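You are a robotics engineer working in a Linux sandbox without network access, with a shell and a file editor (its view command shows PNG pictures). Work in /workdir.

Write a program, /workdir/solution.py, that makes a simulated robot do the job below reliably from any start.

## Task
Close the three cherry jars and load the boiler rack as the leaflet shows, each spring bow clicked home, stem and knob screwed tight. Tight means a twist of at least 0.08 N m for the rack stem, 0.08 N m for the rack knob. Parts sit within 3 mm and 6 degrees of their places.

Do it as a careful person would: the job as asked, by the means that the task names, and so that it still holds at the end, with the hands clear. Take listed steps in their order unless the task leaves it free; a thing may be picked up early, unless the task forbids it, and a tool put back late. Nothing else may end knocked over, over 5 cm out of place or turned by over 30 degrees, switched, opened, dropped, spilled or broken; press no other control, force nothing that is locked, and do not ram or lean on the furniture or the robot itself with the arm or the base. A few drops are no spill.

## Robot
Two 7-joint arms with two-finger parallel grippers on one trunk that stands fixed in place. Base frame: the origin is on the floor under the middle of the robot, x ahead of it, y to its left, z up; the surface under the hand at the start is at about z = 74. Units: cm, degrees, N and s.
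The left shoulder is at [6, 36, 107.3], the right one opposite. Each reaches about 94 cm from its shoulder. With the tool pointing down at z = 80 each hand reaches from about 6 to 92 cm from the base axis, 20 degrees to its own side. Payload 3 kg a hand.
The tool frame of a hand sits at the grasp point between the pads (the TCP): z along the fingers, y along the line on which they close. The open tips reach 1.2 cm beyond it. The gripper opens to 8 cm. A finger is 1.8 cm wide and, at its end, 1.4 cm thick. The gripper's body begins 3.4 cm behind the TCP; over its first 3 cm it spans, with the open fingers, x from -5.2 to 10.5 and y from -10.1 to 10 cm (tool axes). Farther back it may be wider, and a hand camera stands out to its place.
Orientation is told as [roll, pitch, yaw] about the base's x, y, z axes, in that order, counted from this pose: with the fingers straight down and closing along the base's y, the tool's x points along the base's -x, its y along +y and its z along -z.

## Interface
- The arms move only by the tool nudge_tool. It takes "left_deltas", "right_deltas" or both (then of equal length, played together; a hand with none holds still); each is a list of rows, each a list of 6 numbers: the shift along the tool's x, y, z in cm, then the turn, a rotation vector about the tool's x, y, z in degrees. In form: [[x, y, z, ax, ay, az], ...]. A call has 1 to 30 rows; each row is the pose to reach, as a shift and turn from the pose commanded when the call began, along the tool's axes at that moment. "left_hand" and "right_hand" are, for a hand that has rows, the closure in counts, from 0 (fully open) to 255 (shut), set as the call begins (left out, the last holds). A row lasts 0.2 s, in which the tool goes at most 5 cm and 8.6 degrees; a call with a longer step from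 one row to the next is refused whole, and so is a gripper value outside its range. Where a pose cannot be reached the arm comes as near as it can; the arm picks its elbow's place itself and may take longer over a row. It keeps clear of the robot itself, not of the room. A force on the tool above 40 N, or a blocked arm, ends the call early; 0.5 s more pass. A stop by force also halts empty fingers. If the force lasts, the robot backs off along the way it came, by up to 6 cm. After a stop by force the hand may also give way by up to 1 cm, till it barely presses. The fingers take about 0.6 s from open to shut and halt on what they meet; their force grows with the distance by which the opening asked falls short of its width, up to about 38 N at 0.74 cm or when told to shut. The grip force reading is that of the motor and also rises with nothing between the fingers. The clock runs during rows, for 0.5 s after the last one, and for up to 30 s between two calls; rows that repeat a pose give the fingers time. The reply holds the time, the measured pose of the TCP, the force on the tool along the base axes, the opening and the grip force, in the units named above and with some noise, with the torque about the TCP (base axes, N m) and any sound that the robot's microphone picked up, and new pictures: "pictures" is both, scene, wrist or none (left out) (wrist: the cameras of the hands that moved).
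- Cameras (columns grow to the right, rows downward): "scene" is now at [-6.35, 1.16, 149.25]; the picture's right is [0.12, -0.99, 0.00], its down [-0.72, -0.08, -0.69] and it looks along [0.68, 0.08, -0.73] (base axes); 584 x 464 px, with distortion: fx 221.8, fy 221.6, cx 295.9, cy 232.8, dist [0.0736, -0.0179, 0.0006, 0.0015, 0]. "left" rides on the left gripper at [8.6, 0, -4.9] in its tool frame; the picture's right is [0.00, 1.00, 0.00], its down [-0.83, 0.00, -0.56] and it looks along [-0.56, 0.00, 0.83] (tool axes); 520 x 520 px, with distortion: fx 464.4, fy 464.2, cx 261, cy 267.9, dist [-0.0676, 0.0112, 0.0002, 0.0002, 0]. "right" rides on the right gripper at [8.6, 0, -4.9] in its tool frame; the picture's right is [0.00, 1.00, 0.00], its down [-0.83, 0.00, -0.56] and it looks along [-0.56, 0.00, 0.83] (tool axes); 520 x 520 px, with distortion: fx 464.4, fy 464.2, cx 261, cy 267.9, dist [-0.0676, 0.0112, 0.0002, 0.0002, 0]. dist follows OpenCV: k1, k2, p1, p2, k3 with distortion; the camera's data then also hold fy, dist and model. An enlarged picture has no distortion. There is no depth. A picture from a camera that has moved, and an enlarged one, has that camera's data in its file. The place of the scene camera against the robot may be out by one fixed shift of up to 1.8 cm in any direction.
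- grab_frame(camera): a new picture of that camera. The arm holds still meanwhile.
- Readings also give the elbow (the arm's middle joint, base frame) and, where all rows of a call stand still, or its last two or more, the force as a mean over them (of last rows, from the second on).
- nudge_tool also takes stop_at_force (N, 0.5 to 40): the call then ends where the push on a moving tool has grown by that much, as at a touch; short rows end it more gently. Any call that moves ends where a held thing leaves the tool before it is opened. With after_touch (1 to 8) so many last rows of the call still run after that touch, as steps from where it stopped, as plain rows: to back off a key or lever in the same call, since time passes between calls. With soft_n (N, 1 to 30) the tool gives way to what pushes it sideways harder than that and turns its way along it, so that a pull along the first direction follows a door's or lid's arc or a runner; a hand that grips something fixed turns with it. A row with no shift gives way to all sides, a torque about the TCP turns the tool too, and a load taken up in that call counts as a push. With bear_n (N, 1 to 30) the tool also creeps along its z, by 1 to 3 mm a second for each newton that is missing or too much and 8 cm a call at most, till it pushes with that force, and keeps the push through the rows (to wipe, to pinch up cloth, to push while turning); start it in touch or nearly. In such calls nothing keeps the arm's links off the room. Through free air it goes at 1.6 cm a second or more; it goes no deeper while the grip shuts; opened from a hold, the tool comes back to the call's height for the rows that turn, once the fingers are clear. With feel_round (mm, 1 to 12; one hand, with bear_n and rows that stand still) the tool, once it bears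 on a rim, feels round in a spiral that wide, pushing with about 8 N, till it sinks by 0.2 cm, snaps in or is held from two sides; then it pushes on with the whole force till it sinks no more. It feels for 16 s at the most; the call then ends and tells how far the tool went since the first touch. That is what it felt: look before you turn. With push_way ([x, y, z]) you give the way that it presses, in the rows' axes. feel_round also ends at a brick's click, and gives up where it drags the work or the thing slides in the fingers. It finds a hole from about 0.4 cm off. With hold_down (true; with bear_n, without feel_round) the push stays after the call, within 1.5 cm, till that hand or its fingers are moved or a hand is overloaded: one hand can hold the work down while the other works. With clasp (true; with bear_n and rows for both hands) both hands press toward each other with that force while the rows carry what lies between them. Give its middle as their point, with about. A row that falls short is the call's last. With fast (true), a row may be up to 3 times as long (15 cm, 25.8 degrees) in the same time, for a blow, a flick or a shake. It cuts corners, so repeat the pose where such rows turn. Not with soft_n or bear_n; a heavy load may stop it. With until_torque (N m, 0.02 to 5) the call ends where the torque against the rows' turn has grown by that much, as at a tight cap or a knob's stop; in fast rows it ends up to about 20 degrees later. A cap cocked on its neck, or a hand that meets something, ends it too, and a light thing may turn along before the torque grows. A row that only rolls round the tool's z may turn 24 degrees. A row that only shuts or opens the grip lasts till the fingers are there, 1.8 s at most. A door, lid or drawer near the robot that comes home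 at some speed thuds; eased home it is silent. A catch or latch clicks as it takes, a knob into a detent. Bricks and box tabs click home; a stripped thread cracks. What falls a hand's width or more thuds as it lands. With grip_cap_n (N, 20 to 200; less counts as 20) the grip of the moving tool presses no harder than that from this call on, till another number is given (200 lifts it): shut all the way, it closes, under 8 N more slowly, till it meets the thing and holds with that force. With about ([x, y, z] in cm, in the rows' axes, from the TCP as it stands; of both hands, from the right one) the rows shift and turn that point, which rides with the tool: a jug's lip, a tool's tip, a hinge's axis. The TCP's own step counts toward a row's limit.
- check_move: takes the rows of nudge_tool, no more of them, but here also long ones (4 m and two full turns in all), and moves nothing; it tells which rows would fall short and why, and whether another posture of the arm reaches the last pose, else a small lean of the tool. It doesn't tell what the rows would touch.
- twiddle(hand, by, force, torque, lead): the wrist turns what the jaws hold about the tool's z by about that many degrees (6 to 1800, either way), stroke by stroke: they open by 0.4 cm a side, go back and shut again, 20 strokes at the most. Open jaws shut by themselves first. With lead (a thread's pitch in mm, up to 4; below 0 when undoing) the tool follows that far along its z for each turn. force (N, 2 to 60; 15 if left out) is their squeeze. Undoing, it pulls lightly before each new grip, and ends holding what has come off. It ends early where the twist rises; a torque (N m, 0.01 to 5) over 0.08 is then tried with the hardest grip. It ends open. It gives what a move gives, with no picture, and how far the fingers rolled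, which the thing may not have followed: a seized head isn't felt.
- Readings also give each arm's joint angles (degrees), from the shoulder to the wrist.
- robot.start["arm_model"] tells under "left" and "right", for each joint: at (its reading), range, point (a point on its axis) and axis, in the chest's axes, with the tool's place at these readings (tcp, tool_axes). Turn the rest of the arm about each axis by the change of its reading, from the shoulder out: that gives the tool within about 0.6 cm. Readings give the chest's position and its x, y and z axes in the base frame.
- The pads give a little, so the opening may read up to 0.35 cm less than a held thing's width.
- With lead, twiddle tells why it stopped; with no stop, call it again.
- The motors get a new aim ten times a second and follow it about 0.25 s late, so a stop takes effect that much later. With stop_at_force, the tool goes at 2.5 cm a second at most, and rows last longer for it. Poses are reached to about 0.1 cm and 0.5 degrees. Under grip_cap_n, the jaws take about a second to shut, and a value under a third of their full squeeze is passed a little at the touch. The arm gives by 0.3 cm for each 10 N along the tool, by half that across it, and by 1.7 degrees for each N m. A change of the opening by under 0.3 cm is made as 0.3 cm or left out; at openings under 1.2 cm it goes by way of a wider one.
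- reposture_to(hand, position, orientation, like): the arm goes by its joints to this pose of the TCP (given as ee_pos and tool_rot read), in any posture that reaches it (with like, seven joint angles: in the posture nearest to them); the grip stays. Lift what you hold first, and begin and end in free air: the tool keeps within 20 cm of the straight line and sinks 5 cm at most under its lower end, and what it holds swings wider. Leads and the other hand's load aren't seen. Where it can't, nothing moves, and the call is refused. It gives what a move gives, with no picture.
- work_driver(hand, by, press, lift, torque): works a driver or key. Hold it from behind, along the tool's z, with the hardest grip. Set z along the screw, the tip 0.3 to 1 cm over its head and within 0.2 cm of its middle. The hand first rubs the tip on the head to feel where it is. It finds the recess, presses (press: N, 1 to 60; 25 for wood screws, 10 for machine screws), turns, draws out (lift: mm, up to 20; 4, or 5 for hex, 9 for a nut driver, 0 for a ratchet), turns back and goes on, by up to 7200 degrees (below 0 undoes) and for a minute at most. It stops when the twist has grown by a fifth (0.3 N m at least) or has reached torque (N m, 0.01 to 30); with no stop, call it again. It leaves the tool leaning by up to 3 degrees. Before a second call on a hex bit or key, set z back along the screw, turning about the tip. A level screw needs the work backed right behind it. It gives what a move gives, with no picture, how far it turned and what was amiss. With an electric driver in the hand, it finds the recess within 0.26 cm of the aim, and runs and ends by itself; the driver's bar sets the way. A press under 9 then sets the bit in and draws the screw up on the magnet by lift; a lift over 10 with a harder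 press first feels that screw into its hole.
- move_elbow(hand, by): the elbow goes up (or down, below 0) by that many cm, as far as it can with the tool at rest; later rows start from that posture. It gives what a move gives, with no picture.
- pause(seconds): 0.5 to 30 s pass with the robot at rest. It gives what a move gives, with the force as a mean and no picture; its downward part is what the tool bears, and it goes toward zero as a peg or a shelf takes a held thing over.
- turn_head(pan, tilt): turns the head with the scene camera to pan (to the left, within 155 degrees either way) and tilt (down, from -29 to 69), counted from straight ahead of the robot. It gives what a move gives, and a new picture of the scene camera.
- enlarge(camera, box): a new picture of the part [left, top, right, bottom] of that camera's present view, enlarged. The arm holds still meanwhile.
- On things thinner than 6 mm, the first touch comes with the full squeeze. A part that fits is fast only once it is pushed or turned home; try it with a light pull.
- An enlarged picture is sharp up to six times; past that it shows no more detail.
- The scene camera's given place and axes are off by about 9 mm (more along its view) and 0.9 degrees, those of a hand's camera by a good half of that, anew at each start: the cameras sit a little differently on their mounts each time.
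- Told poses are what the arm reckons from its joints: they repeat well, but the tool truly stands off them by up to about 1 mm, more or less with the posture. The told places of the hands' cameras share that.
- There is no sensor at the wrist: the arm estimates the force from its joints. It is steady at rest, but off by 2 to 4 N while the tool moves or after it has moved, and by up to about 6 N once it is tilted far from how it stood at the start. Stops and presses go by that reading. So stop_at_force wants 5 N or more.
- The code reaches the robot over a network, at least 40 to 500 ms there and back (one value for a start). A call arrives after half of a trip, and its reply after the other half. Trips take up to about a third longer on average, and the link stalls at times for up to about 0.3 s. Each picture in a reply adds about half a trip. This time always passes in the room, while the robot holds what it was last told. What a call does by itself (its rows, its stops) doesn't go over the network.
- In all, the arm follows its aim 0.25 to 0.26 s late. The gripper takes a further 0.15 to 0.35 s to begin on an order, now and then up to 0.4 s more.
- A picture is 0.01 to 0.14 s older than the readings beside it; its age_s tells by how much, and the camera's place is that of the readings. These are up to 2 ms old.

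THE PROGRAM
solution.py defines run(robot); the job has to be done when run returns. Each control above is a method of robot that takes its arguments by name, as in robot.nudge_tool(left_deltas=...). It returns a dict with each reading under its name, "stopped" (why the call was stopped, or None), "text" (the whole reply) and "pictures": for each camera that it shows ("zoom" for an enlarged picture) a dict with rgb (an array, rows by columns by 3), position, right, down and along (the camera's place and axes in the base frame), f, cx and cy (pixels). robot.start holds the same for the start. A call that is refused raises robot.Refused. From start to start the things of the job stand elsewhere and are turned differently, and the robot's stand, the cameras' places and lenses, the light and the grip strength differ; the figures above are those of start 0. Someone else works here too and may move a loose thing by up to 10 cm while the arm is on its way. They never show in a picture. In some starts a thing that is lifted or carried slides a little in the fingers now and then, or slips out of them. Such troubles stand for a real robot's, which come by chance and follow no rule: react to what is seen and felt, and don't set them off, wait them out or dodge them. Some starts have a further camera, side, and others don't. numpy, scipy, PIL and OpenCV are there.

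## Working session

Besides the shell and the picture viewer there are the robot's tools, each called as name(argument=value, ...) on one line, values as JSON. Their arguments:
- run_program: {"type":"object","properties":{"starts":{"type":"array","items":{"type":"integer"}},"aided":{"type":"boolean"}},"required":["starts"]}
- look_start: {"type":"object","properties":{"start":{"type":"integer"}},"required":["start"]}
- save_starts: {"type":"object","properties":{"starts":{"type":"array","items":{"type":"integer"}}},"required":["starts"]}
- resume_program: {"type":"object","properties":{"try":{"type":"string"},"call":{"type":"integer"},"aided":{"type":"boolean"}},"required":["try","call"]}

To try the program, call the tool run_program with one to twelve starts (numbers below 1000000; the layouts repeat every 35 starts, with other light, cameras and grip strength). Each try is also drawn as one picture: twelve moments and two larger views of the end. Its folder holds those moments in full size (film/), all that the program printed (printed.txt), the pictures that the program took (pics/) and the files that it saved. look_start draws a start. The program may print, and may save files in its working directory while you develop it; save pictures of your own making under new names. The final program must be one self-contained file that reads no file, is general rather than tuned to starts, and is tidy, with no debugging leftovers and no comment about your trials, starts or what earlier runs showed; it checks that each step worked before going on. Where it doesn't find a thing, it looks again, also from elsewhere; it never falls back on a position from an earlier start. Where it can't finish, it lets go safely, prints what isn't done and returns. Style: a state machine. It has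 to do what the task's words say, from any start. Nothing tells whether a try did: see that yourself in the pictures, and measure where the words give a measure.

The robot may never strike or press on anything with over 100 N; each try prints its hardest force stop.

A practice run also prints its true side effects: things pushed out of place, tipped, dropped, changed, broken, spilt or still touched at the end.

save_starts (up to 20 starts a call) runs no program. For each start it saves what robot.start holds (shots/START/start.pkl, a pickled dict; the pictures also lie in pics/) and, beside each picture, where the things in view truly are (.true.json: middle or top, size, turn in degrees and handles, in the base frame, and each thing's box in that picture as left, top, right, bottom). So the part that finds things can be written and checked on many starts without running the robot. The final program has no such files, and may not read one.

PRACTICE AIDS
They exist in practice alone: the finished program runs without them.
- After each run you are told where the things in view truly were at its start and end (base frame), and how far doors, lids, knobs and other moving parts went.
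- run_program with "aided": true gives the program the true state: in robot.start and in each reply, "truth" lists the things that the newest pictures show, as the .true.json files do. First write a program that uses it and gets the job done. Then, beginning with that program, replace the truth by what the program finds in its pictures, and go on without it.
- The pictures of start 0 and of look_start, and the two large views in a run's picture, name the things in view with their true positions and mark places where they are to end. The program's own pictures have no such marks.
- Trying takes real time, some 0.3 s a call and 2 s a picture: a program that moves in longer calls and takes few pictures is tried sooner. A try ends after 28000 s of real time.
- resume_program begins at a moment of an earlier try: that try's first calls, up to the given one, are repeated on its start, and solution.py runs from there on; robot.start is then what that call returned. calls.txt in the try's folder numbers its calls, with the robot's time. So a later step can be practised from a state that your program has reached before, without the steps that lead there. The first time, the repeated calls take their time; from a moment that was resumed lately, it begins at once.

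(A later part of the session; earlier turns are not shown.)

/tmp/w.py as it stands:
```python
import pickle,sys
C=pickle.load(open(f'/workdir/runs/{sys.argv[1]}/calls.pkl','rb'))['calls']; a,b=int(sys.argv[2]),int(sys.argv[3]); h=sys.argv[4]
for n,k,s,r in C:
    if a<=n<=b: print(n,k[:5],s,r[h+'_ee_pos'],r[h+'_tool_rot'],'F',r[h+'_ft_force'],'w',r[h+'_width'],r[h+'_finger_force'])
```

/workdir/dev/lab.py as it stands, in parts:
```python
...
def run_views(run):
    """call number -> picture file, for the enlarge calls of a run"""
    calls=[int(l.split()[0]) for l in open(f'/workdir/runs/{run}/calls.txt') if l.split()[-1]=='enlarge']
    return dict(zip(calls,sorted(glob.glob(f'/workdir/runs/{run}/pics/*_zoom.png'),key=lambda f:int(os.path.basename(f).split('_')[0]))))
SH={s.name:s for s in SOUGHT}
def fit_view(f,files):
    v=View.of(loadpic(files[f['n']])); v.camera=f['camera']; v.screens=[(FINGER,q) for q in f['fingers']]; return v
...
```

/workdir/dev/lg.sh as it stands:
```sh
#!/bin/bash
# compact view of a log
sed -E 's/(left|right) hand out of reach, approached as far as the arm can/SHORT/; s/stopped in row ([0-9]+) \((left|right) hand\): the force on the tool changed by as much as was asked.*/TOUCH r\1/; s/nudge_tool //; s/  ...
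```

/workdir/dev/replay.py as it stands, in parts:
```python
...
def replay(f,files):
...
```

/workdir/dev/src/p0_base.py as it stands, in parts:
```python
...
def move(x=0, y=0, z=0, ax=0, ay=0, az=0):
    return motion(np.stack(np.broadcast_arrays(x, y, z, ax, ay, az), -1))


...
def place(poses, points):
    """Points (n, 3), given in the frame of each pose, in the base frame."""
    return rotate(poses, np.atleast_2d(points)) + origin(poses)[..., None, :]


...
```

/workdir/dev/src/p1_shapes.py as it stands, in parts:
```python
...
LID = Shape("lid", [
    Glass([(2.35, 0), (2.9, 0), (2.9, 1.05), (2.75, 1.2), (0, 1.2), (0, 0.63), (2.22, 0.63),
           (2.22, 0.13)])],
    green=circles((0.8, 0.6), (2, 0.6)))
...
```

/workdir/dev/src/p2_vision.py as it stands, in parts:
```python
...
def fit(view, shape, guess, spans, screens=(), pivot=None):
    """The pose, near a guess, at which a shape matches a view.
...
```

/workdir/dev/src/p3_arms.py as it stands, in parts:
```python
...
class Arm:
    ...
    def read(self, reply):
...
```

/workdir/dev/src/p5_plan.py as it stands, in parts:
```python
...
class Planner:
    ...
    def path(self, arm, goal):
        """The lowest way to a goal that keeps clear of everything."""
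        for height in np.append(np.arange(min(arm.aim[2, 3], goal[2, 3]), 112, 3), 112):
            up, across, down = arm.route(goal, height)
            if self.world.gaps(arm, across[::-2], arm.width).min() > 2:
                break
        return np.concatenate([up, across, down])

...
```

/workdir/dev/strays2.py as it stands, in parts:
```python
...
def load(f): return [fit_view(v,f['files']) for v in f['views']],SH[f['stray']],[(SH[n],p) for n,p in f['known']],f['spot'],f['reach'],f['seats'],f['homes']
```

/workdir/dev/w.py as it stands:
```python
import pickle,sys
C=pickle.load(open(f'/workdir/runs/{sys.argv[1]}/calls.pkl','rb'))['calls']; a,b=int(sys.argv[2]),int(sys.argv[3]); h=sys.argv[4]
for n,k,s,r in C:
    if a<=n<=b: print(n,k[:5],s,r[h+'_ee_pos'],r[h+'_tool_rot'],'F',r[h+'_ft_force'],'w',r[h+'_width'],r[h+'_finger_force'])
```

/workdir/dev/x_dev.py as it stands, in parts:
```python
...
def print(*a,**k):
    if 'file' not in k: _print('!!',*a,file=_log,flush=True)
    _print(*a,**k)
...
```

run_program(starts=[141,154,156,157,158,5,150,178], aided=true)

```text
start 141: the program ran to its end; ended at 1530 s after 538 calls; force stops 0; side effects: none; picture: runs/037_start141/film.png
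truly, at the start (base frame, cm): boiler rack middle [61.4, 6.9, 76.3], turned 97.0 degrees; cherry jar middle [55.4, 39.1, 78.1], turned 10.0 degrees; rubber ring middle [50.2, -10.2, 76.5], turned 158.0 degrees; glass lid middle [58.5, -13.6, 77.0], turned -112.0 degrees; cherry jar middle [63.3, 27.9, 78.1], turned -168.0 degrees; rubber ring middle [47.0, -18.0, 76.5], turned 158.0 degrees; glass lid middle [55.2, -21.4, 77.0], turned -112.0 degrees; cherry jar middle [81.9, 28.8, 78.1], turned -8.0 degrees; rubber ring middle [43.8, -25.9, 76.5], turned 158.0 degrees; glass lid middle [52.0, -29.3, 77.0], turned -112.0 degrees; boiler thermometer middle [74.0, 37.0, 84.2], turned -90.0 degrees; spring bow middle [81.9, -2.0, 74.6], turned 121.0 degrees; spring bow middle [53.3, -39.9, 74.6], turned 33.0 degrees; spring bow middle [86.4, -19.5, 74.6], turned -137.0 degrees; rack stem middle [74.0, 23.0, 83.1], turned -90.0 degrees; rack knob middle [74.0, 30.0, 78.1], turned -90.0 degrees
truly, at the end (base frame, cm): boiler rack middle [61.4, 6.9, 76.3], turned 97.0 degrees; cherry jar middle [63.7, 12.0, 79.3], turned 2.0 degrees; rubber ring middle [63.9, 12.5, 82.7], turned 66.0 degrees; glass lid middle [56.0, 6.2, 83.4], turned -141.0 degrees; cherry jar middle [56.0, 6.2, 79.3], turned 71.0 degrees; rubber ring middle [65.2, 2.0, 82.7], turned -53.0 degrees; glass lid middle [64.9, 2.3, 83.4], turned 146.0 degrees; cherry jar middle [64.9, 2.3, 79.3], turned 149.0 degrees; rubber ring middle [55.5, 6.1, 82.7], turned -174.0 degrees; glass lid middle [63.7, 12.0, 83.4], turned -151.0 degrees; boiler thermometer middle [57.1, 12.7, 83.4], turned -16.0 degrees; spring bow middle [63.7, 12.0, 83.3], turned -23.0 degrees; spring bow middle [64.9, 2.3, 83.3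], turned 37.0 degrees; spring bow middle [56.0, 6.2, 83.3], turned -83.0 degrees; rack stem middle [61.4, 6.9, 82.9], turned -157.0 degrees; rack knob middle [61.4, 6.9, 90.9], turned 129.0 degrees
locate: the bow isn't where it was
The jars are closed and the rack is loaded.

start 154: the program ran to its end; ended at 1295 s after 451 calls; force stops 0; side effects: none; picture: runs/037_start154/film.png
truly, at the start (base frame, cm): boiler rack middle [61.2, 7.2, 76.3], turned -4.0 degrees; cherry jar middle [44.7, 11.6, 78.1], turned 98.0 degrees; rubber ring middle [41.5, -15.0, 76.5], turned -160.0 degrees; glass lid middle [49.9, -11.9, 77.0], turned -70.0 degrees; cherry jar middle [36.5, 32.2, 78.1], turned 158.0 degrees; rubber ring middle [44.4, -22.9, 76.5], turned -160.0 degrees; glass lid middle [52.8, -19.9, 77.0], turned -70.0 degrees; cherry jar middle [45.8, 38.4, 78.1], turned -101.0 degrees; rubber ring middle [47.4, -30.9, 76.5], turned -160.0 degrees; glass lid middle [55.7, -27.9, 77.0], turned -70.0 degrees; boiler thermometer middle [69.5, 37.7, 84.2], turned -101.0 degrees; spring bow middle [70.1, -36.8, 74.6], turned -10.0 degrees; spring bow middle [75.4, -7.4, 74.6], turned 94.0 degrees; spring bow middle [78.0, -19.9, 74.6], turned -83.0 degrees; rack stem middle [66.9, 23.9, 83.1], turned -101.0 degrees; rack knob middle [68.2, 30.8, 78.1], turned -101.0 degrees
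truly, at the end (base frame, cm): boiler rack middle [61.1, 7.3, 76.3], turned -4.0 degrees; cherry jar middle [56.2, 4.9, 79.3], turned 116.0 degrees; rubber ring middle [66.3, 3.8, 82.7], turned -34.0 degrees; glass lid middle [65.9, 4.1, 83.4], turned 85.0 degrees; cherry jar middle [65.9, 4.1, 79.3], turned 102.0 degrees; rubber ring middle [55.8, 4.7, 82.7], turned -155.0 degrees; glass lid middle [56.2, 4.9, 83.4], turned 143.0 degrees; cherry jar middle [61.7, 12.7, 79.3], turned -76.0 degrees; rubber ring middle [61.7, 13.2, 82.7], turned 85.0 degrees; glass lid middle [61.7, 12.8, 83.4], turned -140.0 degrees; boiler thermometer middle [67.7, 10.4, 83.4], turned 140.0 degrees; spring bow middle [56.2, 4.9, 83.3], turned -64.0 degrees; spring bow middle [65.9, 4.1, 83.3], turned 55.0 degrees; spring bow middle [61.7, 12.7, 83.3], turned -4.0 degrees; rack stem middle [61.1, 7.3, 82.9], turned -49.0 degrees; rack knob middle [61.1, 7.3, 90.9], turned 166.0 degrees
The jars are closed and the rack is loaded.

start 156: the program ran to its end; ended at 1479 s after 495 calls; force stops 0; side effects: none; picture: runs/037_start156/film.png
truly, at the start (base frame, cm): boiler rack middle [69.1, 14.2, 76.3], turned 170.0 degrees; cherry jar middle [81.6, 59.0, 78.1], turned 174.0 degrees; rubber ring middle [51.2, -6.2, 76.5], turned -171.0 degrees; glass lid middle [60.0, -4.9, 77.0], turned -81.0 degrees; cherry jar middle [52.6, 36.8, 78.1], turned 11.0 degrees; rubber ring middle [52.5, -14.6, 76.5], turned -171.0 degrees; glass lid middle [61.3, -13.3, 77.0], turned -81.0 degrees; cherry jar middle [42.3, 42.4, 78.1], turned 165.0 degrees; rubber ring middle [53.8, -23.0, 76.5], turned -171.0 degrees; glass lid middle [62.6, -21.7, 77.0], turned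 -81.0 degrees; boiler thermometer middle [67.2, 48.0, 84.2], turned -79.0 degrees; spring bow middle [60.5, -32.9, 74.6], turned 39.0 degrees; spring bow middle [86.4, -9.5, 74.6], turned -123.0 degrees; spring bow middle [81.8, -25.0, 74.6], turned 54.0 degrees; rack stem middle [69.8, 34.2, 83.1], turned -79.0 degrees; rack knob middle [68.5, 41.1, 78.1], turned -79.0 degrees
truly, at the end (base frame, cm): boiler rack middle [69.1, 14.2, 76.3], turned 170.0 degrees; cherry jar middle [68.3, 8.7, 79.3], turned 104.0 degrees; rubber ring middle [64.6, 18.1, 82.7], turned 140.0 degrees; glass lid middle [65.0, 17.7, 83.4], turned -99.0 degrees; cherry jar middle [74.5, 16.1, 79.3], turned 105.0 degrees; rubber ring middle [68.3, 8.2, 82.7], turned -100.0 degrees; glass lid middle [74.5, 16.1, 83.4], turned 126.0 degrees; cherry jar middle [64.9, 17.7, 79.3], turned 104.0 degrees; rubber ring middle [74.9, 16.3, 82.7], turned 20.0 degrees; glass lid middle [68.3, 8.7, 83.4], turned -167.0 degrees; boiler thermometer middle [62.2, 11.7, 83.4], turned -95.0 degrees; spring bow middle [68.3, 8.7, 83.3], turned -10.0 degrees; spring bow middle [74.5, 16.1, 83.3], turned 110.0 degrees; spring bow middle [64.9, 17.7, 83.3], turned 50.0 degrees; rack stem middle [69.1, 14.2, 82.9], turned 13.0 degrees; rack knob middle [69.1, 14.2, 90.9], turned 163.0 degrees
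locate: the jar isn't where it was
The jars are closed and the rack is loaded.

start 157: the program ran to its end; ended at 1628 s after 505 calls; force stops 0; side effects: none; picture: runs/037_start157/film.png
truly, at the start (base frame, cm): boiler rack middle [61.6, 7.1, 76.3], turned 178.0 degrees; cherry jar middle [41.0, 2.3, 78.1], turned -143.0 degrees; rubber ring middle [47.2, -10.2, 76.5], turned -176.0 degrees; glass lid middle [56.1, -9.5, 77.0], turned -86.0 degrees; cherry jar middle [41.5, 22.1, 78.1], turned 94.0 degrees; rubber ring middle [47.8, -18.6, 76.5], turned -176.0 degrees; glass lid middle [56.7, -18.0, 77.0], turned -86.0 degrees; cherry jar middle [62.3, 33.5, 78.1], turned 32.0 degrees; rubber ring middle [48.4, -27.1, 76.5], turned -176.0 degrees; glass lid middle [57.3, -26.5, 77.0], turned -86.0 degrees; boiler thermometer middle [74.3, 40.7, 84.2], turned -75.0 degrees; spring bow middle [77.9, 4.7, 74.6], turned -97.0 degrees; spring bow middle [79.1, -10.6, 74.6], turned -93.0 degrees; spring bow middle [76.0, -30.2, 74.6], turned -178.0 degrees; rack stem middle [78.0, 27.2, 83.1], turned -75.0 degrees; rack knob middle [76.1, 34.0, 78.1], turned -75.0 degrees
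truly, at the end (base frame, cm): boiler rack middle [61.6, 7.1, 76.3], turned 178.0 degrees; cherry jar middle [66.6, 9.7, 79.3], turned 59.0 degrees; rubber ring middle [61.5, 0.9, 82.7], turned -91.0 degrees; glass lid middle [66.6, 9.7, 83.4], turned -117.0 degrees; cherry jar middle [57.0, 10.0, 79.3], turned -53.0 degrees; rubber ring middle [67.0, 9.9, 82.7], turned 29.0 degrees; glass lid middle [56.9, 10.0, 83.4], turned -148.0 degrees; cherry jar middle [61.5, 1.4, 79.3], turned 38.0 degrees; rubber ring middle [56.5, 10.2, 82.7], turned 149.0 degrees; glass lid middle [61.5, 1.5, 83.4], turned -163.0 degrees; boiler thermometer middle [55.1, 3.7, 83.4], turned -84.0 degrees; spring bow middle [57.0, 10.0, 83.3], turned 58.0 degrees; spring bow middle [61.5, 1.4, 83.3], turned -2.0 degrees; spring bow middle [66.6, 9.7, 83.3], turned 118.0 degrees; rack stem middle [61.6, 7.1, 82.9], turned 46.0 degrees; rack knob middle [61.6, 7.1, 90.9], turned -103.0 degrees
locate: the jar isn't where it was
The jars are closed and the rack is loaded.

start 158: the program ran to its end; ended at 1422 s after 507 calls; force stops 0; side effects: none; picture: runs/037_start158/film.png
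truly, at the start (base frame, cm): boiler rack middle [56.4, -4.0, 76.3], turned -151.0 degrees; cherry jar middle [76.2, 4.2, 78.1], turned 119.0 degrees; rubber ring middle [59.9, -26.0, 76.5], turned 179.0 degrees; glass lid middle [68.8, -26.2, 77.0], turned -91.0 degrees; cherry jar middle [44.3, 13.5, 78.1], turned -78.0 degrees; rubber ring middle [59.8, -34.5, 76.5], turned 179.0 degrees; glass lid middle [68.7, -34.7, 77.0], turned -91.0 degrees; cherry jar middle [71.3, 37.4, 78.1], turned 177.0 degrees; rubber ring middle [59.6, -43.0, 76.5], turned 179.0 degrees; glass lid middle [68.5, -43.2, 77.0], turned -91.0 degrees; boiler thermometer middle [64.8, 27.2, 84.2], turned -70.0 degrees; spring bow middle [87.7, -28.9, 74.6], turned -178.0 degrees; spring bow middle [46.5, -22.4, 74.6], turned -109.0 degrees; spring bow middle [83.4, -46.5, 74.6], turned 57.0 degrees; rack stem middle [69.5, 14.1, 83.1], turned -70.0 degrees; rack knob middle [67.1, 20.7, 78.1], turned -70.0 degrees
truly, at the end (base frame, cm): boiler rack middle [56.4, -4.0, 76.3], turned -151.0 degrees; cherry jar middle [59.4, 0.8, 79.3], turned -9.0 degrees; rubber ring middle [59.7, 1.2, 82.7], turned 59.0 degrees; glass lid middle [59.3, -8.8, 83.4], turned 81.0 degrees; cherry jar middle [59.2, -8.8, 79.3], turned -133.0 degrees; rubber ring middle [50.4, -3.8, 82.7], turned 178.0 degrees; glass lid middle [50.9, -3.9, 83.4], turned -37.0 degrees; cherry jar middle [50.9, -3.9, 79.3], turned 109.0 degrees; rubber ring middle [59.4, -9.2, 82.7], turned -62.0 degrees; glass lid middle [59.5, 0.7, 83.4], turned -10.0 degrees; boiler thermometer middle [52.5, -10.2, 83.4], turned -51.0 degrees; spring bow middle [59.4, 0.8, 83.3], turned -31.0 degrees; spring bow middle [59.2, -8.8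, 83.3], turned -152.0 degrees; spring bow middle [50.9, -3.9, 83.3], turned -91.0 degrees; rack stem middle [56.4, -4.0, 82.9], turned -175.0 degrees; rack knob middle [56.4, -4.0, 90.9], turned -127.0 degrees
locate: the jar isn't where it was
The jars are closed and the rack is loaded.

start 5: the program ran to its end; ended at 1542 s after 521 calls; force stops 0; side effects: none; picture: runs/037_start5/film.png
truly, at the start (base frame, cm): boiler rack middle [64.9, 14.2, 76.3], turned -164.0 degrees; cherry jar middle [80.7, 48.6, 78.1], turned 94.0 degrees; rubber ring middle [50.2, -8.4, 76.5], turned -171.0 degrees; glass lid middle [59.0, -7.1, 77.0], turned -81.0 degrees; cherry jar middle [53.1, 40.9, 78.1], turned 176.0 degrees; rubber ring middle [51.5, -16.8, 76.5], turned -171.0 degrees; glass lid middle [60.3, -15.5, 77.0], turned -81.0 degrees; cherry jar middle [45.9, 13.6, 78.1], turned -156.0 degrees; rubber ring middle [52.8, -25.2, 76.5], turned -171.0 degrees; glass lid middle [61.6, -23.9, 77.0], turned -81.0 degrees; boiler thermometer middle [66.9, 50.0, 84.2], turned -78.0 degrees; spring bow middle [80.7, -3.2, 74.6], turned -97.0 degrees; spring bow middle [78.8, -21.1, 74.6], turned 10.0 degrees; spring bow middle [86.7, -12.9, 74.6], turned 24.0 degrees; rack stem middle [69.8, 36.3, 83.1], turned -78.0 degrees; rack knob middle [68.3, 43.2, 78.1], turned -78.0 degrees
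truly, at the end (base frame, cm): boiler rack middle [64.9, 14.2, 76.3], turned -164.0 degrees; cherry jar middle [59.6, 15.6, 79.3], turned 12.0 degrees; rubber ring middle [66.7, 8.5, 82.7], turned -74.0 degrees; glass lid middle [59.6, 15.6, 83.4], turned -146.0 degrees; cherry jar middle [68.9, 18.2, 79.3], turned -139.0 degrees; rubber ring middle [59.2, 15.7, 82.7], turned 166.0 degrees; glass lid middle [69.0, 18.3, 83.4], turned 177.0 degrees; cherry jar middle [66.6, 8.9, 79.3], turned 161.0 degrees; rubber ring middle [69.3, 18.6, 82.7], turned 46.0 degrees; glass lid middle [66.6, 8.9, 83.4], turned -29.0 degrees; boiler thermometer middle [59.8, 9.1, 83.4], turned -68.0 degrees; spring bow middle [66.6, 8.9, 83.3], turned 16.0 degrees; spring bow middle [59.6, 15.6, 83.3], turned -104.0 degrees; spring bow middle [68.9, 18.2, 83.3], turned 136.0 degrees; rack stem middle [64.9, 14.2, 82.9], turned -177.0 degrees; rack knob middle [64.9, 14.2, 90.9], turned 166.0 degrees
The jars are closed and the rack is loaded.

start 150: the program ran to its end; ended at 1455 s after 477 calls; force stops 0; side effects: none; picture: runs/037_start150/film.png
truly, at the start (base frame, cm): boiler rack middle [59.0, 13.1, 76.3], turned -98.0 degrees; cherry jar middle [44.3, 34.4, 78.1], turned 134.0 degrees; rubber ring middle [51.0, -7.4, 76.5], turned 164.0 degrees; glass lid middle [59.5, -9.8, 77.0], turned -106.0 degrees; cherry jar middle [33.3, 41.9, 78.1], turned 109.0 degrees; rubber ring middle [48.6, -15.5, 76.5], turned 164.0 degrees; glass lid middle [57.2, -18.0, 77.0], turned -106.0 degrees; cherry jar middle [39.1, 51.4, 78.1], turned 106.0 degrees; rubber ring middle [46.3, -23.7, 76.5], turned 164.0 degrees; glass lid middle [54.8, -26.2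, 77.0], turned -106.0 degrees; boiler thermometer middle [68.6, 42.8, 84.2], turned -110.0 degrees; spring bow middle [78.9, -18.6, 74.6], turned 2.0 degrees; spring bow middle [88.4, -6.3, 74.6], turned 128.0 degrees; spring bow middle [70.2, -23.1, 74.6], turned 99.0 degrees; rack stem middle [63.9, 29.7, 83.1], turned -110.0 degrees; rack knob middle [66.2, 36.3, 78.1], turned -110.0 degrees
truly, at the end (base frame, cm): boiler rack middle [58.9, 13.1, 76.3], turned -98.0 degrees; cherry jar middle [57.0, 18.3, 79.3], turned 58.0 degrees; rubber ring middle [56.8, 18.7, 82.7], turned 111.0 degrees; glass lid middle [57.0, 18.3, 83.4], turned -129.0 degrees; cherry jar middle [64.6, 12.4, 79.3], turned 108.0 degrees; rubber ring middle [55.3, 8.4, 82.7], turned -129.0 degrees; glass lid middle [55.6, 8.6, 83.4], turned -76.0 degrees; cherry jar middle [55.6, 8.7, 79.3], turned 9.0 degrees; rubber ring middle [65.0, 12.3, 82.7], turned -9.0 degrees; glass lid middle [64.6, 12.4, 83.4], turned 66.0 degrees; boiler thermometer middle [61.7, 6.3, 83.4], turned 43.0 degrees; spring bow middle [64.6, 12.4, 83.3], turned 82.0 degrees; spring bow middle [57.0, 18.3, 83.3], turned 22.0 degrees; spring bow middle [55.6, 8.7, 83.3], turned -38.0 degrees; rack stem middle [58.9, 13.1, 82.9], turned 85.0 degrees; rack knob middle [58.9, 13.1, 90.9], turned -159.0 degrees
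The jars are closed and the rack is loaded.

start 178: the program ran to its end; ended at 1597 s after 536 calls; force stops 0; side effects: none; picture: runs/037_start178/film.png
truly, at the start (base frame, cm): boiler rack middle [56.4, 13.5, 76.3], turned -99.0 degrees; cherry jar middle [31.4, 19.0, 78.1], turned -170.0 degrees; rubber ring middle [45.3, -2.9, 76.5], turned 178.0 degrees; glass lid middle [54.2, -3.1, 77.0], turned -92.0 degrees; cherry jar middle [46.0, 37.2, 78.1], turned -82.0 degrees; rubber ring middle [45.1, -11.4, 76.5], turned 178.0 degrees; glass lid middle [54.0, -11.6, 77.0], turned -92.0 degrees; cherry jar middle [45.1, 52.5, 78.1], turned -90.0 degrees; rubber ring middle [44.8, -19.9, 76.5], turned 178.0 degrees; glass lid middle [53.7, -20.1, 77.0], turned -92.0 degrees; boiler thermometer middle [54.8, 43.4, 84.2], turned -77.0 degrees; spring bow middle [72.0, 16.6, 74.6], turned 115.0 degrees; spring bow middle [65.2, -26.0, 74.6], turned 59.0 degrees; spring bow middle [77.7, -13.0, 74.6], turned 141.0 degrees; rack stem middle [58.0, 29.8, 83.1], turned -77.0 degrees; rack knob middle [56.4, 36.6, 78.1], turned -77.0 degrees
truly, at the end (base frame, cm): boiler rack middle [56.4, 13.5, 76.3], turned -99.0 degrees; cherry jar middle [53.0, 9.2, 79.3], turned 174.0 degrees; rubber ring middle [54.4, 19.2, 82.7], turned 111.0 degrees; glass lid middle [54.6, 18.7, 83.4], turned -137.0 degrees; cherry jar middle [62.1, 12.5, 79.3], turned 161.0 degrees; rubber ring middle [62.6, 12.4, 82.7], turned -9.0 degrees; glass lid middle [53.0, 9.2, 83.4], turned 4.0 degrees; cherry jar middle [54.6, 18.7, 79.3], turned -54.0 degrees; rubber ring middle [52.8, 8.8, 82.7], turned -130.0 degrees; glass lid middle [62.1, 12.5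, 83.4], turned 101.0 degrees; boiler thermometer middle [59.1, 6.7, 83.4], turned -123.0 degrees; spring bow middle [62.1, 12.5, 83.3], turned -99.0 degrees; spring bow middle [53.0, 9.2, 83.3], turned -39.0 degrees; spring bow middle [54.6, 18.7, 83.3], turned 21.0 degrees; rack stem middle [56.4, 13.5, 82.9], turned -23.0 degrees; rack knob middle [56.4, 13.5, 90.9], turned -144.0 degrees
locate: the jar isn't where it was
The jars are closed and the rack is loaded.
```

```bash
cd /workdir; cp -r dev/src dev/src_v5; ls runs/037_start178 runs/037_start178/film; grep -h "^cpu" runs/037_*/log.txt; grep -hE "twiddle" runs/037_*/log.txt | sed -E 's/.*w=([0-9.]+) q= /\1 /' | cut -c1-150 | sort | uniq -c | sort -rn | head -40
```

```text
runs/037_start178:
calls.pkl
calls.txt
film
film.png
fits.pkl
log.txt
pics
printed.txt
solution.py

runs/037_start178/film:
00_0s.png
01_56s.png
02_100s.png
03_147s.png
04_213s.png
05_334s.png
06_461s.png
07_637s.png
08_878s.png
09_1083s.png
10_1317s.png
11_1597s.png
cpu 237.926490062
cpu 210.242976487
cpu 188.942091834
cpu 213.393475371
cpu 225.960023103
cpu 209.146569254
cpu 261.616750389
cpu 244.085971487
      9 5.84  {'fingers rolled': 720.0, 'strokes': 6}
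      3 5.83  {'fingers rolled': 720.0, 'strokes': 6}
      2 5.85  {'fingers rolled': 720.0, 'strokes': 6}
      2 5.82  {'fingers rolled': 720.0, 'strokes': 6}
      2 5.81 the twist at the wrist rose to the torque asked for {'fingers rolled': 683.0, 'strokes': 7}
      2 2.48  {'fingers rolled': 720.0, 'strokes': 6}
      2 2.43  {'fingers rolled': 720.0, 'strokes': 5}
      1 5.92 the twist at the wrist rose to the torque asked for {'fingers rolled': 701.0, 'strokes': 7}
      1 5.85 the twist at the wrist rose to the torque asked for {'fingers rolled': 683.0, 'strokes': 7}
      1 5.84 the twist at the wrist rose to the torque asked for {'fingers rolled': 701.0, 'strokes': 7}
      1 5.84 the twist at the wrist rose to the torque asked for {'fingers rolled': 683.0, 'strokes': 7}
      1 5.83 the twist at the wrist rose to the torque asked for {'fingers rolled': 674.0, 'strokes': 7}
      1 5.82 the twist at the wrist rose to the torque asked for {'fingers rolled': 683.0, 'strokes': 7}
      1 2.48  {'fingers rolled': 720.0, 'strokes': 5}
      1 2.45 the twist at the wrist rose to the torque asked for {'fingers rolled': 683.0, 'strokes': 7}
      1 2.45 the twist at the wrist rose to the torque asked for {'fingers rolled': 2.0, 'strokes': 2}
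      1 2.45  {'fingers rolled': 720.0, 'strokes': 6}
      1 2.44 the twist at the wrist rose to the torque asked for {'fingers rolled': 683.0, 'strokes': 7}
      1 2.44 the twist at the wrist rose to the torque asked for {'fingers rolled': 674.0, 'strokes': 6}
      1 2.44 the twist at the wrist rose to the torque asked for {'fingers rolled': 2.0, 'strokes': 2}
      1 2.44  {'fingers rolled': 720.0, 'strokes': 6}
      1 2.44  {'fingers rolled': 720.0, 'strokes': 5}
      1 2.43 the twist at the wrist rose to the torque asked for {'fingers rolled': 675.0, 'strokes': 6}
      1 2.42 the twist at the wrist rose to the torque asked for {'fingers rolled': 691.0, 'strokes': 7}
      1 2.42 the twist at the wrist rose to the torque asked for {'fingers rolled': 672.0, 'strokes': 6}
      1 2.42  {'fingers rolled': 720.0, 'strokes': 6}
      1 2.42  {'fingers rolled': 720.0, 'strokes': 5}
```

View /workdir/runs/037_start178/film.png

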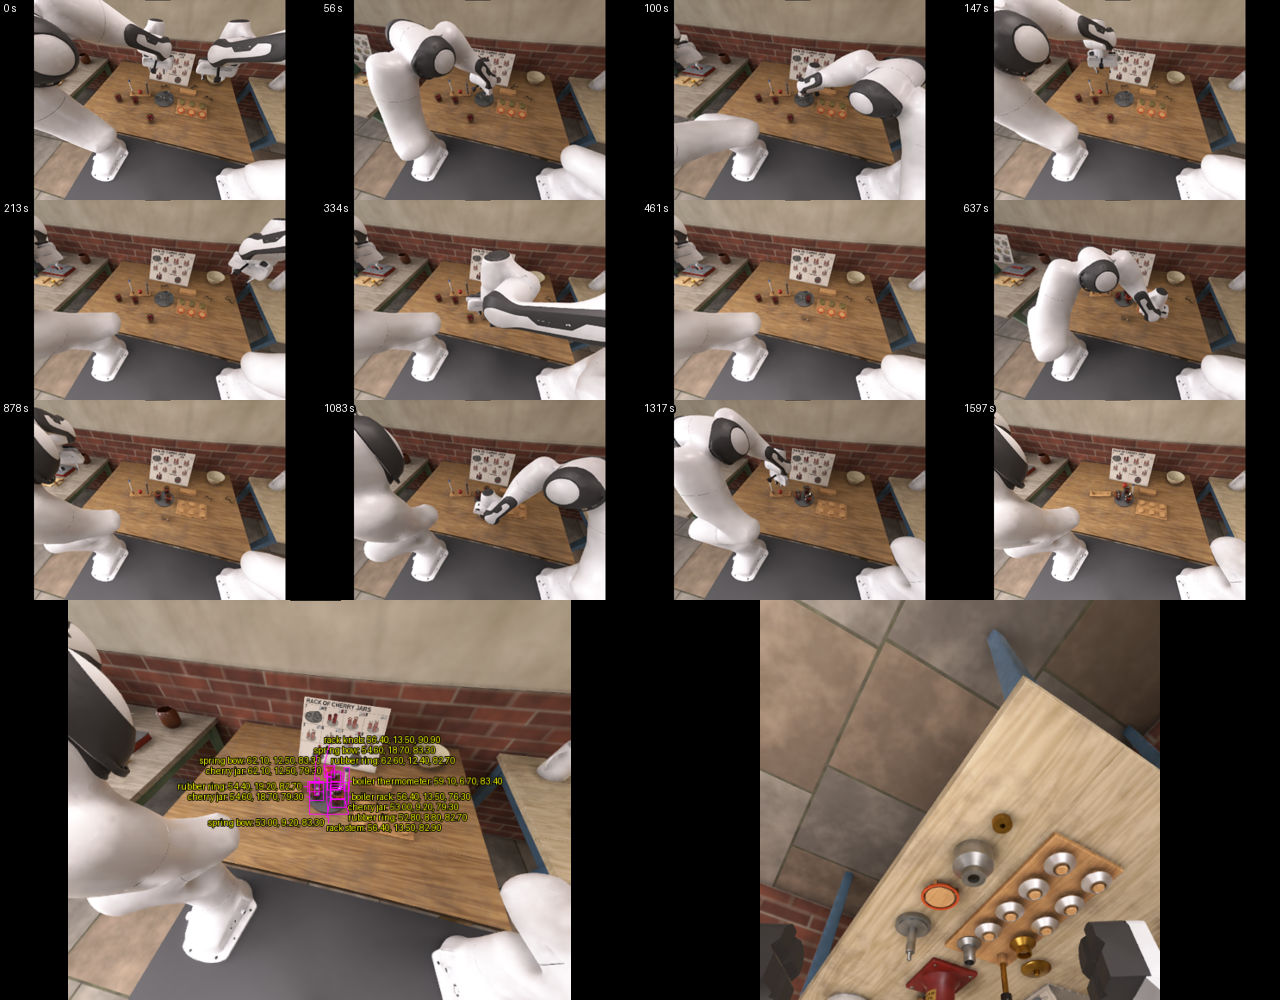

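```bash
cd /workdir; grep -ho "'heard': '[^']*'" runs/03[3567]_*/log.txt | sort | uniq -c; for s in 74 147 148 150; do echo "== $s"; dev/lg.sh runs/036_start$s/log.txt | grep -E "PLAN|left the tool|STRAY" | grep -B1 -A3 "left the tool" | cut -c1-135; done
```

```text
     71 'heard': 'snap'
     14 'heard': 'thud'
== 74
 PLAN bow at [76.28 -26.37 74.6] right cost=2.3 tilt=0 roll=-40 i=0 handover
 [346] right p=[70.49, -20.89, 85.6] F=[-.4, 1.8, 1.2] w=1.8 stopped in row 4 (right hand): the held thing left the tool; the commanded
!! hand_over: stopped in row 4 (right hand): the held thing left the tool; the commanded pose is now the measured one
 [360] STRAY bow spot=[72. -20.] r=20 m=.73 at=[76.26 -26.26 74.35] up=-.00 err=[-.01 -.06 -.24] dyaw=.2 tilt=89.9/90 (32s)
 [368] STRAY bow spot=[77. -26.] r=6 m=.88 at=[76.2 -26.21 74.55] up=-.00 err=[-.08 -0. -.05] dyaw=.3 tilt=90.0/90 (12s)
 PLAN bow at [76.2 -26.21 74.55] right cost=5.7 tilt=0 roll=-53 i=63 DETOUR
== 147
 PLAN lid at [73.8 -19.25 76.4] right cost=1.1 tilt=0 roll=91 i=10 
 [354] right p=[73.18, -14.91, 86.11] F=[1.2, -.1, .1] w=.63 stopped in row 4 (right hand): the held thing left the tool; the commanded
!! carry: stopped in row 4 (right hand): the held thing left the tool; the commanded pose is now the measured one
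 [365] STRAY lid spot=[73. -15.] r=20 m=.53 at=[73.87 -16.46 76.1] up=.98 err=[-0. -.04 -.12] tilt=12.3/20 (17s)
 [373] STRAY lid spot=[74. -16.] r=6 m=.45 at=[73.9 -16.47 76.18] up=.93 err=[.01 .05 -.06] tilt=20.9/20 (10s)
 PLAN lid at [73.9 -16.47 76.18] right cost=1.9 tilt=21 roll=8 i=18 
--
 PLAN bow at [35.68 20.03 74.6] right cost=.3 tilt=0 roll=76 i=0 handover
 [457] right p=[37.69, 20.15, 79.42] F=[1.2, -2.0, -1.2] w=5.79 stopped in row 5 (right hand): the held thing left the tool; the comman
!! grasp: stopped in row 5 (right hand): the held thing left the tool; the commanded pose is now the measured one
 [468] STRAY bow spot=[36. 20.] r=20 m=.53 at=[36.3 20. 74.8] up=-.42 err=[.15 -.07 .59] dyaw=.2 tilt=65.2/90 (12s)
 [479] STRAY bow spot=[37. 20.] r=6 m=.72 at=[36.07 20.03 74.56] up=.00 err=[-0. -.01 -.04] dyaw=.8 tilt=90.0/90 (6s)
 PLAN bow at [36.07 20.03 74.56] right cost=.3 tilt=0 roll=79 i=0 handover
== 148
 PLAN lid at [59.54 -26.76 76.4] right cost=1.3 tilt=0 roll=-10 i=3 
 [278] right p=[61.41, -14.7, 88.8] F=[-1.1, -1.1, -.7] w=.37 stopped in row 5 (right hand): the held thing left the tool; the commande
!! carry: stopped in row 5 (right hand): the held thing left the tool; the commanded pose is now the measured one
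 [291] STRAY lid spot=[61. -15.] r=20 m=.41 at=[61.78 -19.97 75.5] up=.85 err=[0. -.06 .01] tilt=31.8/32 (20s)
 [299] STRAY lid spot=[62. -20.] r=6 m=.43 at=[61.78 -19.95 75.52] up=.85 err=[-0. -.04 .03] tilt=31.9/32 (14s)
 PLAN lid at [61.78 -19.95 75.52] right cost=3.1 tilt=22 roll=70 i=3 
== 150
 PLAN lid at [57.17 -18.09 76.4] right cost=1.5 tilt=0 roll=-34 i=2 
 [271] right p=[57.18, -18.12, 81.55] F=[.1, 1.8, -1.0] w=.0 stopped in row 5 (right hand): the held thing left the tool; the commanded
!! grasp: stopped in row 5 (right hand): the held thing left the tool; the commanded pose is now the measured one
 [282] STRAY lid spot=[57. -18.] r=20 m=.47 at=[57.17 -18.05 77.33] up=-1.00 err=[-.04 -.03 -.26] tilt=1.9/0 (20s)
 [290] STRAY lid spot=[57. -18.] r=6 m=.47 at=[57.17 -18.03 77.45] up=-1.00 err=[-.04 -.02 -.15] tilt=1.2/0 (13s)
 PLAN lid at [57.17 -18.03 77.45] right cost=1.4 tilt=1 roll=-118 i=5 handover
--
 PLAN bow at [78.89 -19.61 74.6] right cost=1.4 tilt=0 roll=-147 i=0 handover
 [505] right p=[78.93, -17.35, 79.79] F=[-.6, .9, -.6] w=4.97 stopped in row 5 (right hand): the held thing left the tool; the commande
!! grasp: stopped in row 5 (right hand): the held thing left the tool; the commanded pose is now the measured one
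 [519] STRAY bow spot=[79. -19.] r=20 m=.81 at=[78.93 -18.74 74.37] up=.00 err=[.03 -.01 -.23] dyaw=-.2 tilt=90.0/90 (12s)
 [530] STRAY bow spot=[79. -18.] r=6 m=.81 at=[78.87 -18.74 74.6] up=-.00 err=[-.03 -.01 0.] dyaw=-.1 tilt=89.9/90 (10s)
 PLAN bow at [78.87 -18.74 74.6] right cost=1.8 tilt=0 roll=-150 i=0 handover
```

```bash
cd /workdir; python3 dev/w.py 036_start150 267 271 right; python3 dev/w.py 036_start150 502 505 right; python3 dev/w.py 036_start147 350 354 right; python3 dev/w.py 036_start147 454 457 right; python3 dev/w.py 036_start148 274 278 right; python3 dev/w.py 036_start74 342 346 right; grep -h "left the tool" runs/03[0-5]*/log.txt | cut -c1-100
```

```text
267 nudge grasp [57.2, -18.07, 80.18] [-0.2, -0.1, 30.1] F [0.3, -0.2, -0.7] w 7.38 0.0
268 nudge grasp [57.2, -18.07, 80.18] [-0.2, -0.1, 30.1] F [0.2, -0.2, -0.7] w 7.38 0.1
269 nudge grasp [57.2, -18.01, 77.81] [-0.2, -0.1, 30.1] F [0.1, 0.1, -0.3] w 7.38 0.2
270 nudge grasp [57.23, -18.08, 77.81] [-0.1, 0.3, 30.1] F [0.0, 0.4, 0.3] w 5.69 31.2
271 nudge grasp [57.18, -18.12, 81.55] [-0.1, 0.1, 29.7] F [0.1, 1.8, -1.0] w 0.0 22.5
502 nudge grasp [79.0, -17.4, 77.73] [-0.1, 0.0, -88.0] F [-1.0, 0.2, -1.2] w 7.99 0.0
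503 nudge grasp [78.93, -17.33, 75.44] [-0.1, 0.0, -88.0] F [-0.6, 0.1, -0.9] w 7.99 0.1
504 nudge grasp [78.93, -17.33, 75.45] [-0.1, 0.0, -88.4] F [-0.4, 0.1, -1.1] w 6.8 31.3
505 nudge grasp [78.93, -17.35, 79.79] [0.1, 0.0, -88.4] F [-0.6, 0.9, -0.6] w 4.97 0.1
350 nudge grasp [73.92, -19.17, 80.05] [-0.1, -0.1, 150.2] F [0.9, -0.5, -1.3] w 7.37 0.0
351 nudge grasp [73.89, -19.23, 77.73] [0.0, -0.1, 150.2] F [0.9, -0.9, 0.0] w 7.37 0.0
352 nudge grasp [73.9, -19.2, 77.74] [0.0, -0.2, 149.9] F [1.7, -2.3, -1.6] w 5.68 33.5
353 nudge grasp [73.84, -19.18, 82.76] [0.0, -0.1, 149.9] F [0.7, -2.4, -0.9] w 5.68 33.9
354 nudge carry [73.18, -14.91, 86.11] [0.0, 0.1, 136.5] F [1.2, -0.1, 0.1] w 0.63 0.1
454 nudge grasp [37.78, 20.11, 77.7] [0.1, -0.2, -179.0] F [3.2, -0.6, -0.7] w 7.82 0.1
455 nudge grasp [37.76, 20.19, 75.41] [0.2, 0.3, -179.0] F [1.2, -2.0, 0.0] w 7.82 0.0
456 nudge grasp [37.77, 20.19, 75.42] [0.2, 0.3, -179.0] F [1.2, -1.9, -0.1] w 6.79 34.5
457 nudge grasp [37.69, 20.15, 79.42] [0.0, 0.4, -179.0] F [1.2, -2.0, -1.2] w 5.79 0.1
274 nudge grasp [59.51, -26.73, 80.12] [0.0, 0.0, 45.0] F [-0.9, 0.5, 0.6] w 7.37 0.1
275 nudge grasp [59.5, -26.71, 77.82] [0.0, 0.0, 45.0] F [-1.2, -0.9, 1.8] w 7.37 0.1
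276 nudge grasp [59.49, -26.71, 77.79] [0.0, 0.0, 45.0] F [-1.4, -0.9, 1.4] w 5.68 36.1
277 nudge grasp [59.52, -26.64, 82.74] [0.0, 0.0, 45.0] F [-1.6, 0.0, 0.5] w 5.68 36.1
278 nudge carry [61.41, -14.7, 88.8] [0.1, 0.1, 41.3] F [-1.1, -1.1, -0.7] w 0.37 0.1
342 nudge grasp [74.23, -26.75, 77.77] [0.1, -0.2, 13.4] F [-0.9, 1.1, 1.0] w 8.0 0.0
343 nudge grasp [74.16, -26.78, 75.42] [0.1, -0.2, 13.4] F [0.1, 1.1, 0.2] w 8.0 0.1
344 nudge grasp [74.16, -26.78, 75.42] [0.1, -0.2, 13.4] F [0.0, 1.2, 0.1] w 6.79 35.1
345 nudge grasp [74.19, -26.82, 80.45] [0.1, -0.2, 13.4] F [0.2, 1.9, -1.5] w 6.79 35.0
346 nudge hand_over [70.49, -20.89, 85.6] [5.1, -6.2, 26.8] F [-0.4, 1.8, 1.2] w 1.8 0.0
   [210] nudge_tool left p=[59.72, 15.39, 88.61] F=[-0.8, -0.3, 0.7] w=3.43 q= stopped in row 11 (le
!! carry: stopped in row 11 (left hand): the held thing left the tool; the commanded pose is now the
   [403] nudge_tool left p=[61.45, 20.54, 101.67] F=[0.5, 1.4, 1.0] w=0.0 q= stopped in row 6 (left 
!! carry: stopped in row 6 (left hand): the held thing left the tool; the commanded pose is now the 
```

```bash
cd /workdir; cat > /tmp/t4.py <<'E'
exec(open('/workdir/dev/replay.py').read().split("if __name__")[0])
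FLIP=move(z=1.2,ax=180); out={}
for r in sys.argv[1:]:
    r=os.path.basename(r); F=pickle.load(open(f'/workdir/runs/{r}/fits.pkl','rb')); files=run_views(r)
    for f in F:
        if f.get('shape')=='lid' and f['ok'] and f['state'] in('locate','carry','hand_over'):
            T=[t for t in f['truth'] or [] if t['name']=='glass lid']
            c=place(f['pose'],[0,0,.6])[0]; t=min(T,key=lambda t:norm(c-t['centre'])) if T else None
            if t and norm(c-t['centre'])>1: continue
            home=t and t['tilt']<2 and abs(c[2]-77)<.2 and f['pose'][2,2]>0
            v=fit_view(f,files); S=[(SH[n],p) for n,p in f['screens']]
            a,b=(fit(v,LID,p,[.3,.3,.3,3,3,3],S) for p in (f['pose'],f['pose']@FLIP))
            right=t is None or (t['tilt']<90)==(f['pose'][2,2]>0)
            out.setdefault((f['state'],'home' if home else 'other'),[]).append(((a.support-b.support)*(1 if right else -1),r[-3:],f['n'],right))
for k,v in out.items():
    d=np.array([x[0] for x in v]); print(k,len(v),np.percentile(d,[0,5,25,50,100]),[('%.2f'%x[0],)+x[1:] for x in v if x[0]<.02 or not x[3]][:12])
E
OMP_NUM_THREADS=1 python3 /tmp/t4.py runs/036_* runs/035_start{140,146,149,152} | sed 's/0\././g; s/ \+/ /g'
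```

```text
('locate', 'home') 72 [-.1 -.07 -.03 .02 .12] [('-.10', '141', 299, np.True_), ('-.07', '141', 323, np.True_), ('.02', '141', 325, np.True_), ('-.01', '142', 279, np.True_), ('-.03', '142', 299, np.True_), ('.01', '142', 301, np.True_), ('-.07', '142', 320, np.True_), ('-.03', '147', 303, np.True_), ('-.01', '147', 324, np.True_), ('-.09', '147', 346, np.True_), ('-.05', '148', 230, np.True_), ('-.06', '148', 250, np.True_)]
('carry', 'other') 91 [-.03 .02 .1 .17 .31] [('.20', '150', 319, np.False_), ('.17', '150', 322, np.False_), ('.22', '150', 328, np.False_), ('.15', '150', 331, np.False_), ('.18', '150', 337, np.False_), ('-.02', '150', 340, np.False_), ('.01', '140', 678, np.True_), ('-.00', '140', 737, np.True_), ('.01', '140', 740, np.True_), ('-.03', '149', 418, np.True_)]
('locate', 'other') 14 [-.09 -.07 .05 .1 .24] [('-.09', '148', 301, np.True_), ('-.06', '148', 303, np.True_), ('.04', '150', 294, np.False_), ('.11', '150', 296, np.False_), ('-.00', '149', 482, np.True_)]
('hand_over', 'other') 4 [-.25 -.2 . .11 .19] [('.19', '150', 308, np.False_), ('-.25', '150', 310, np.True_)]
```

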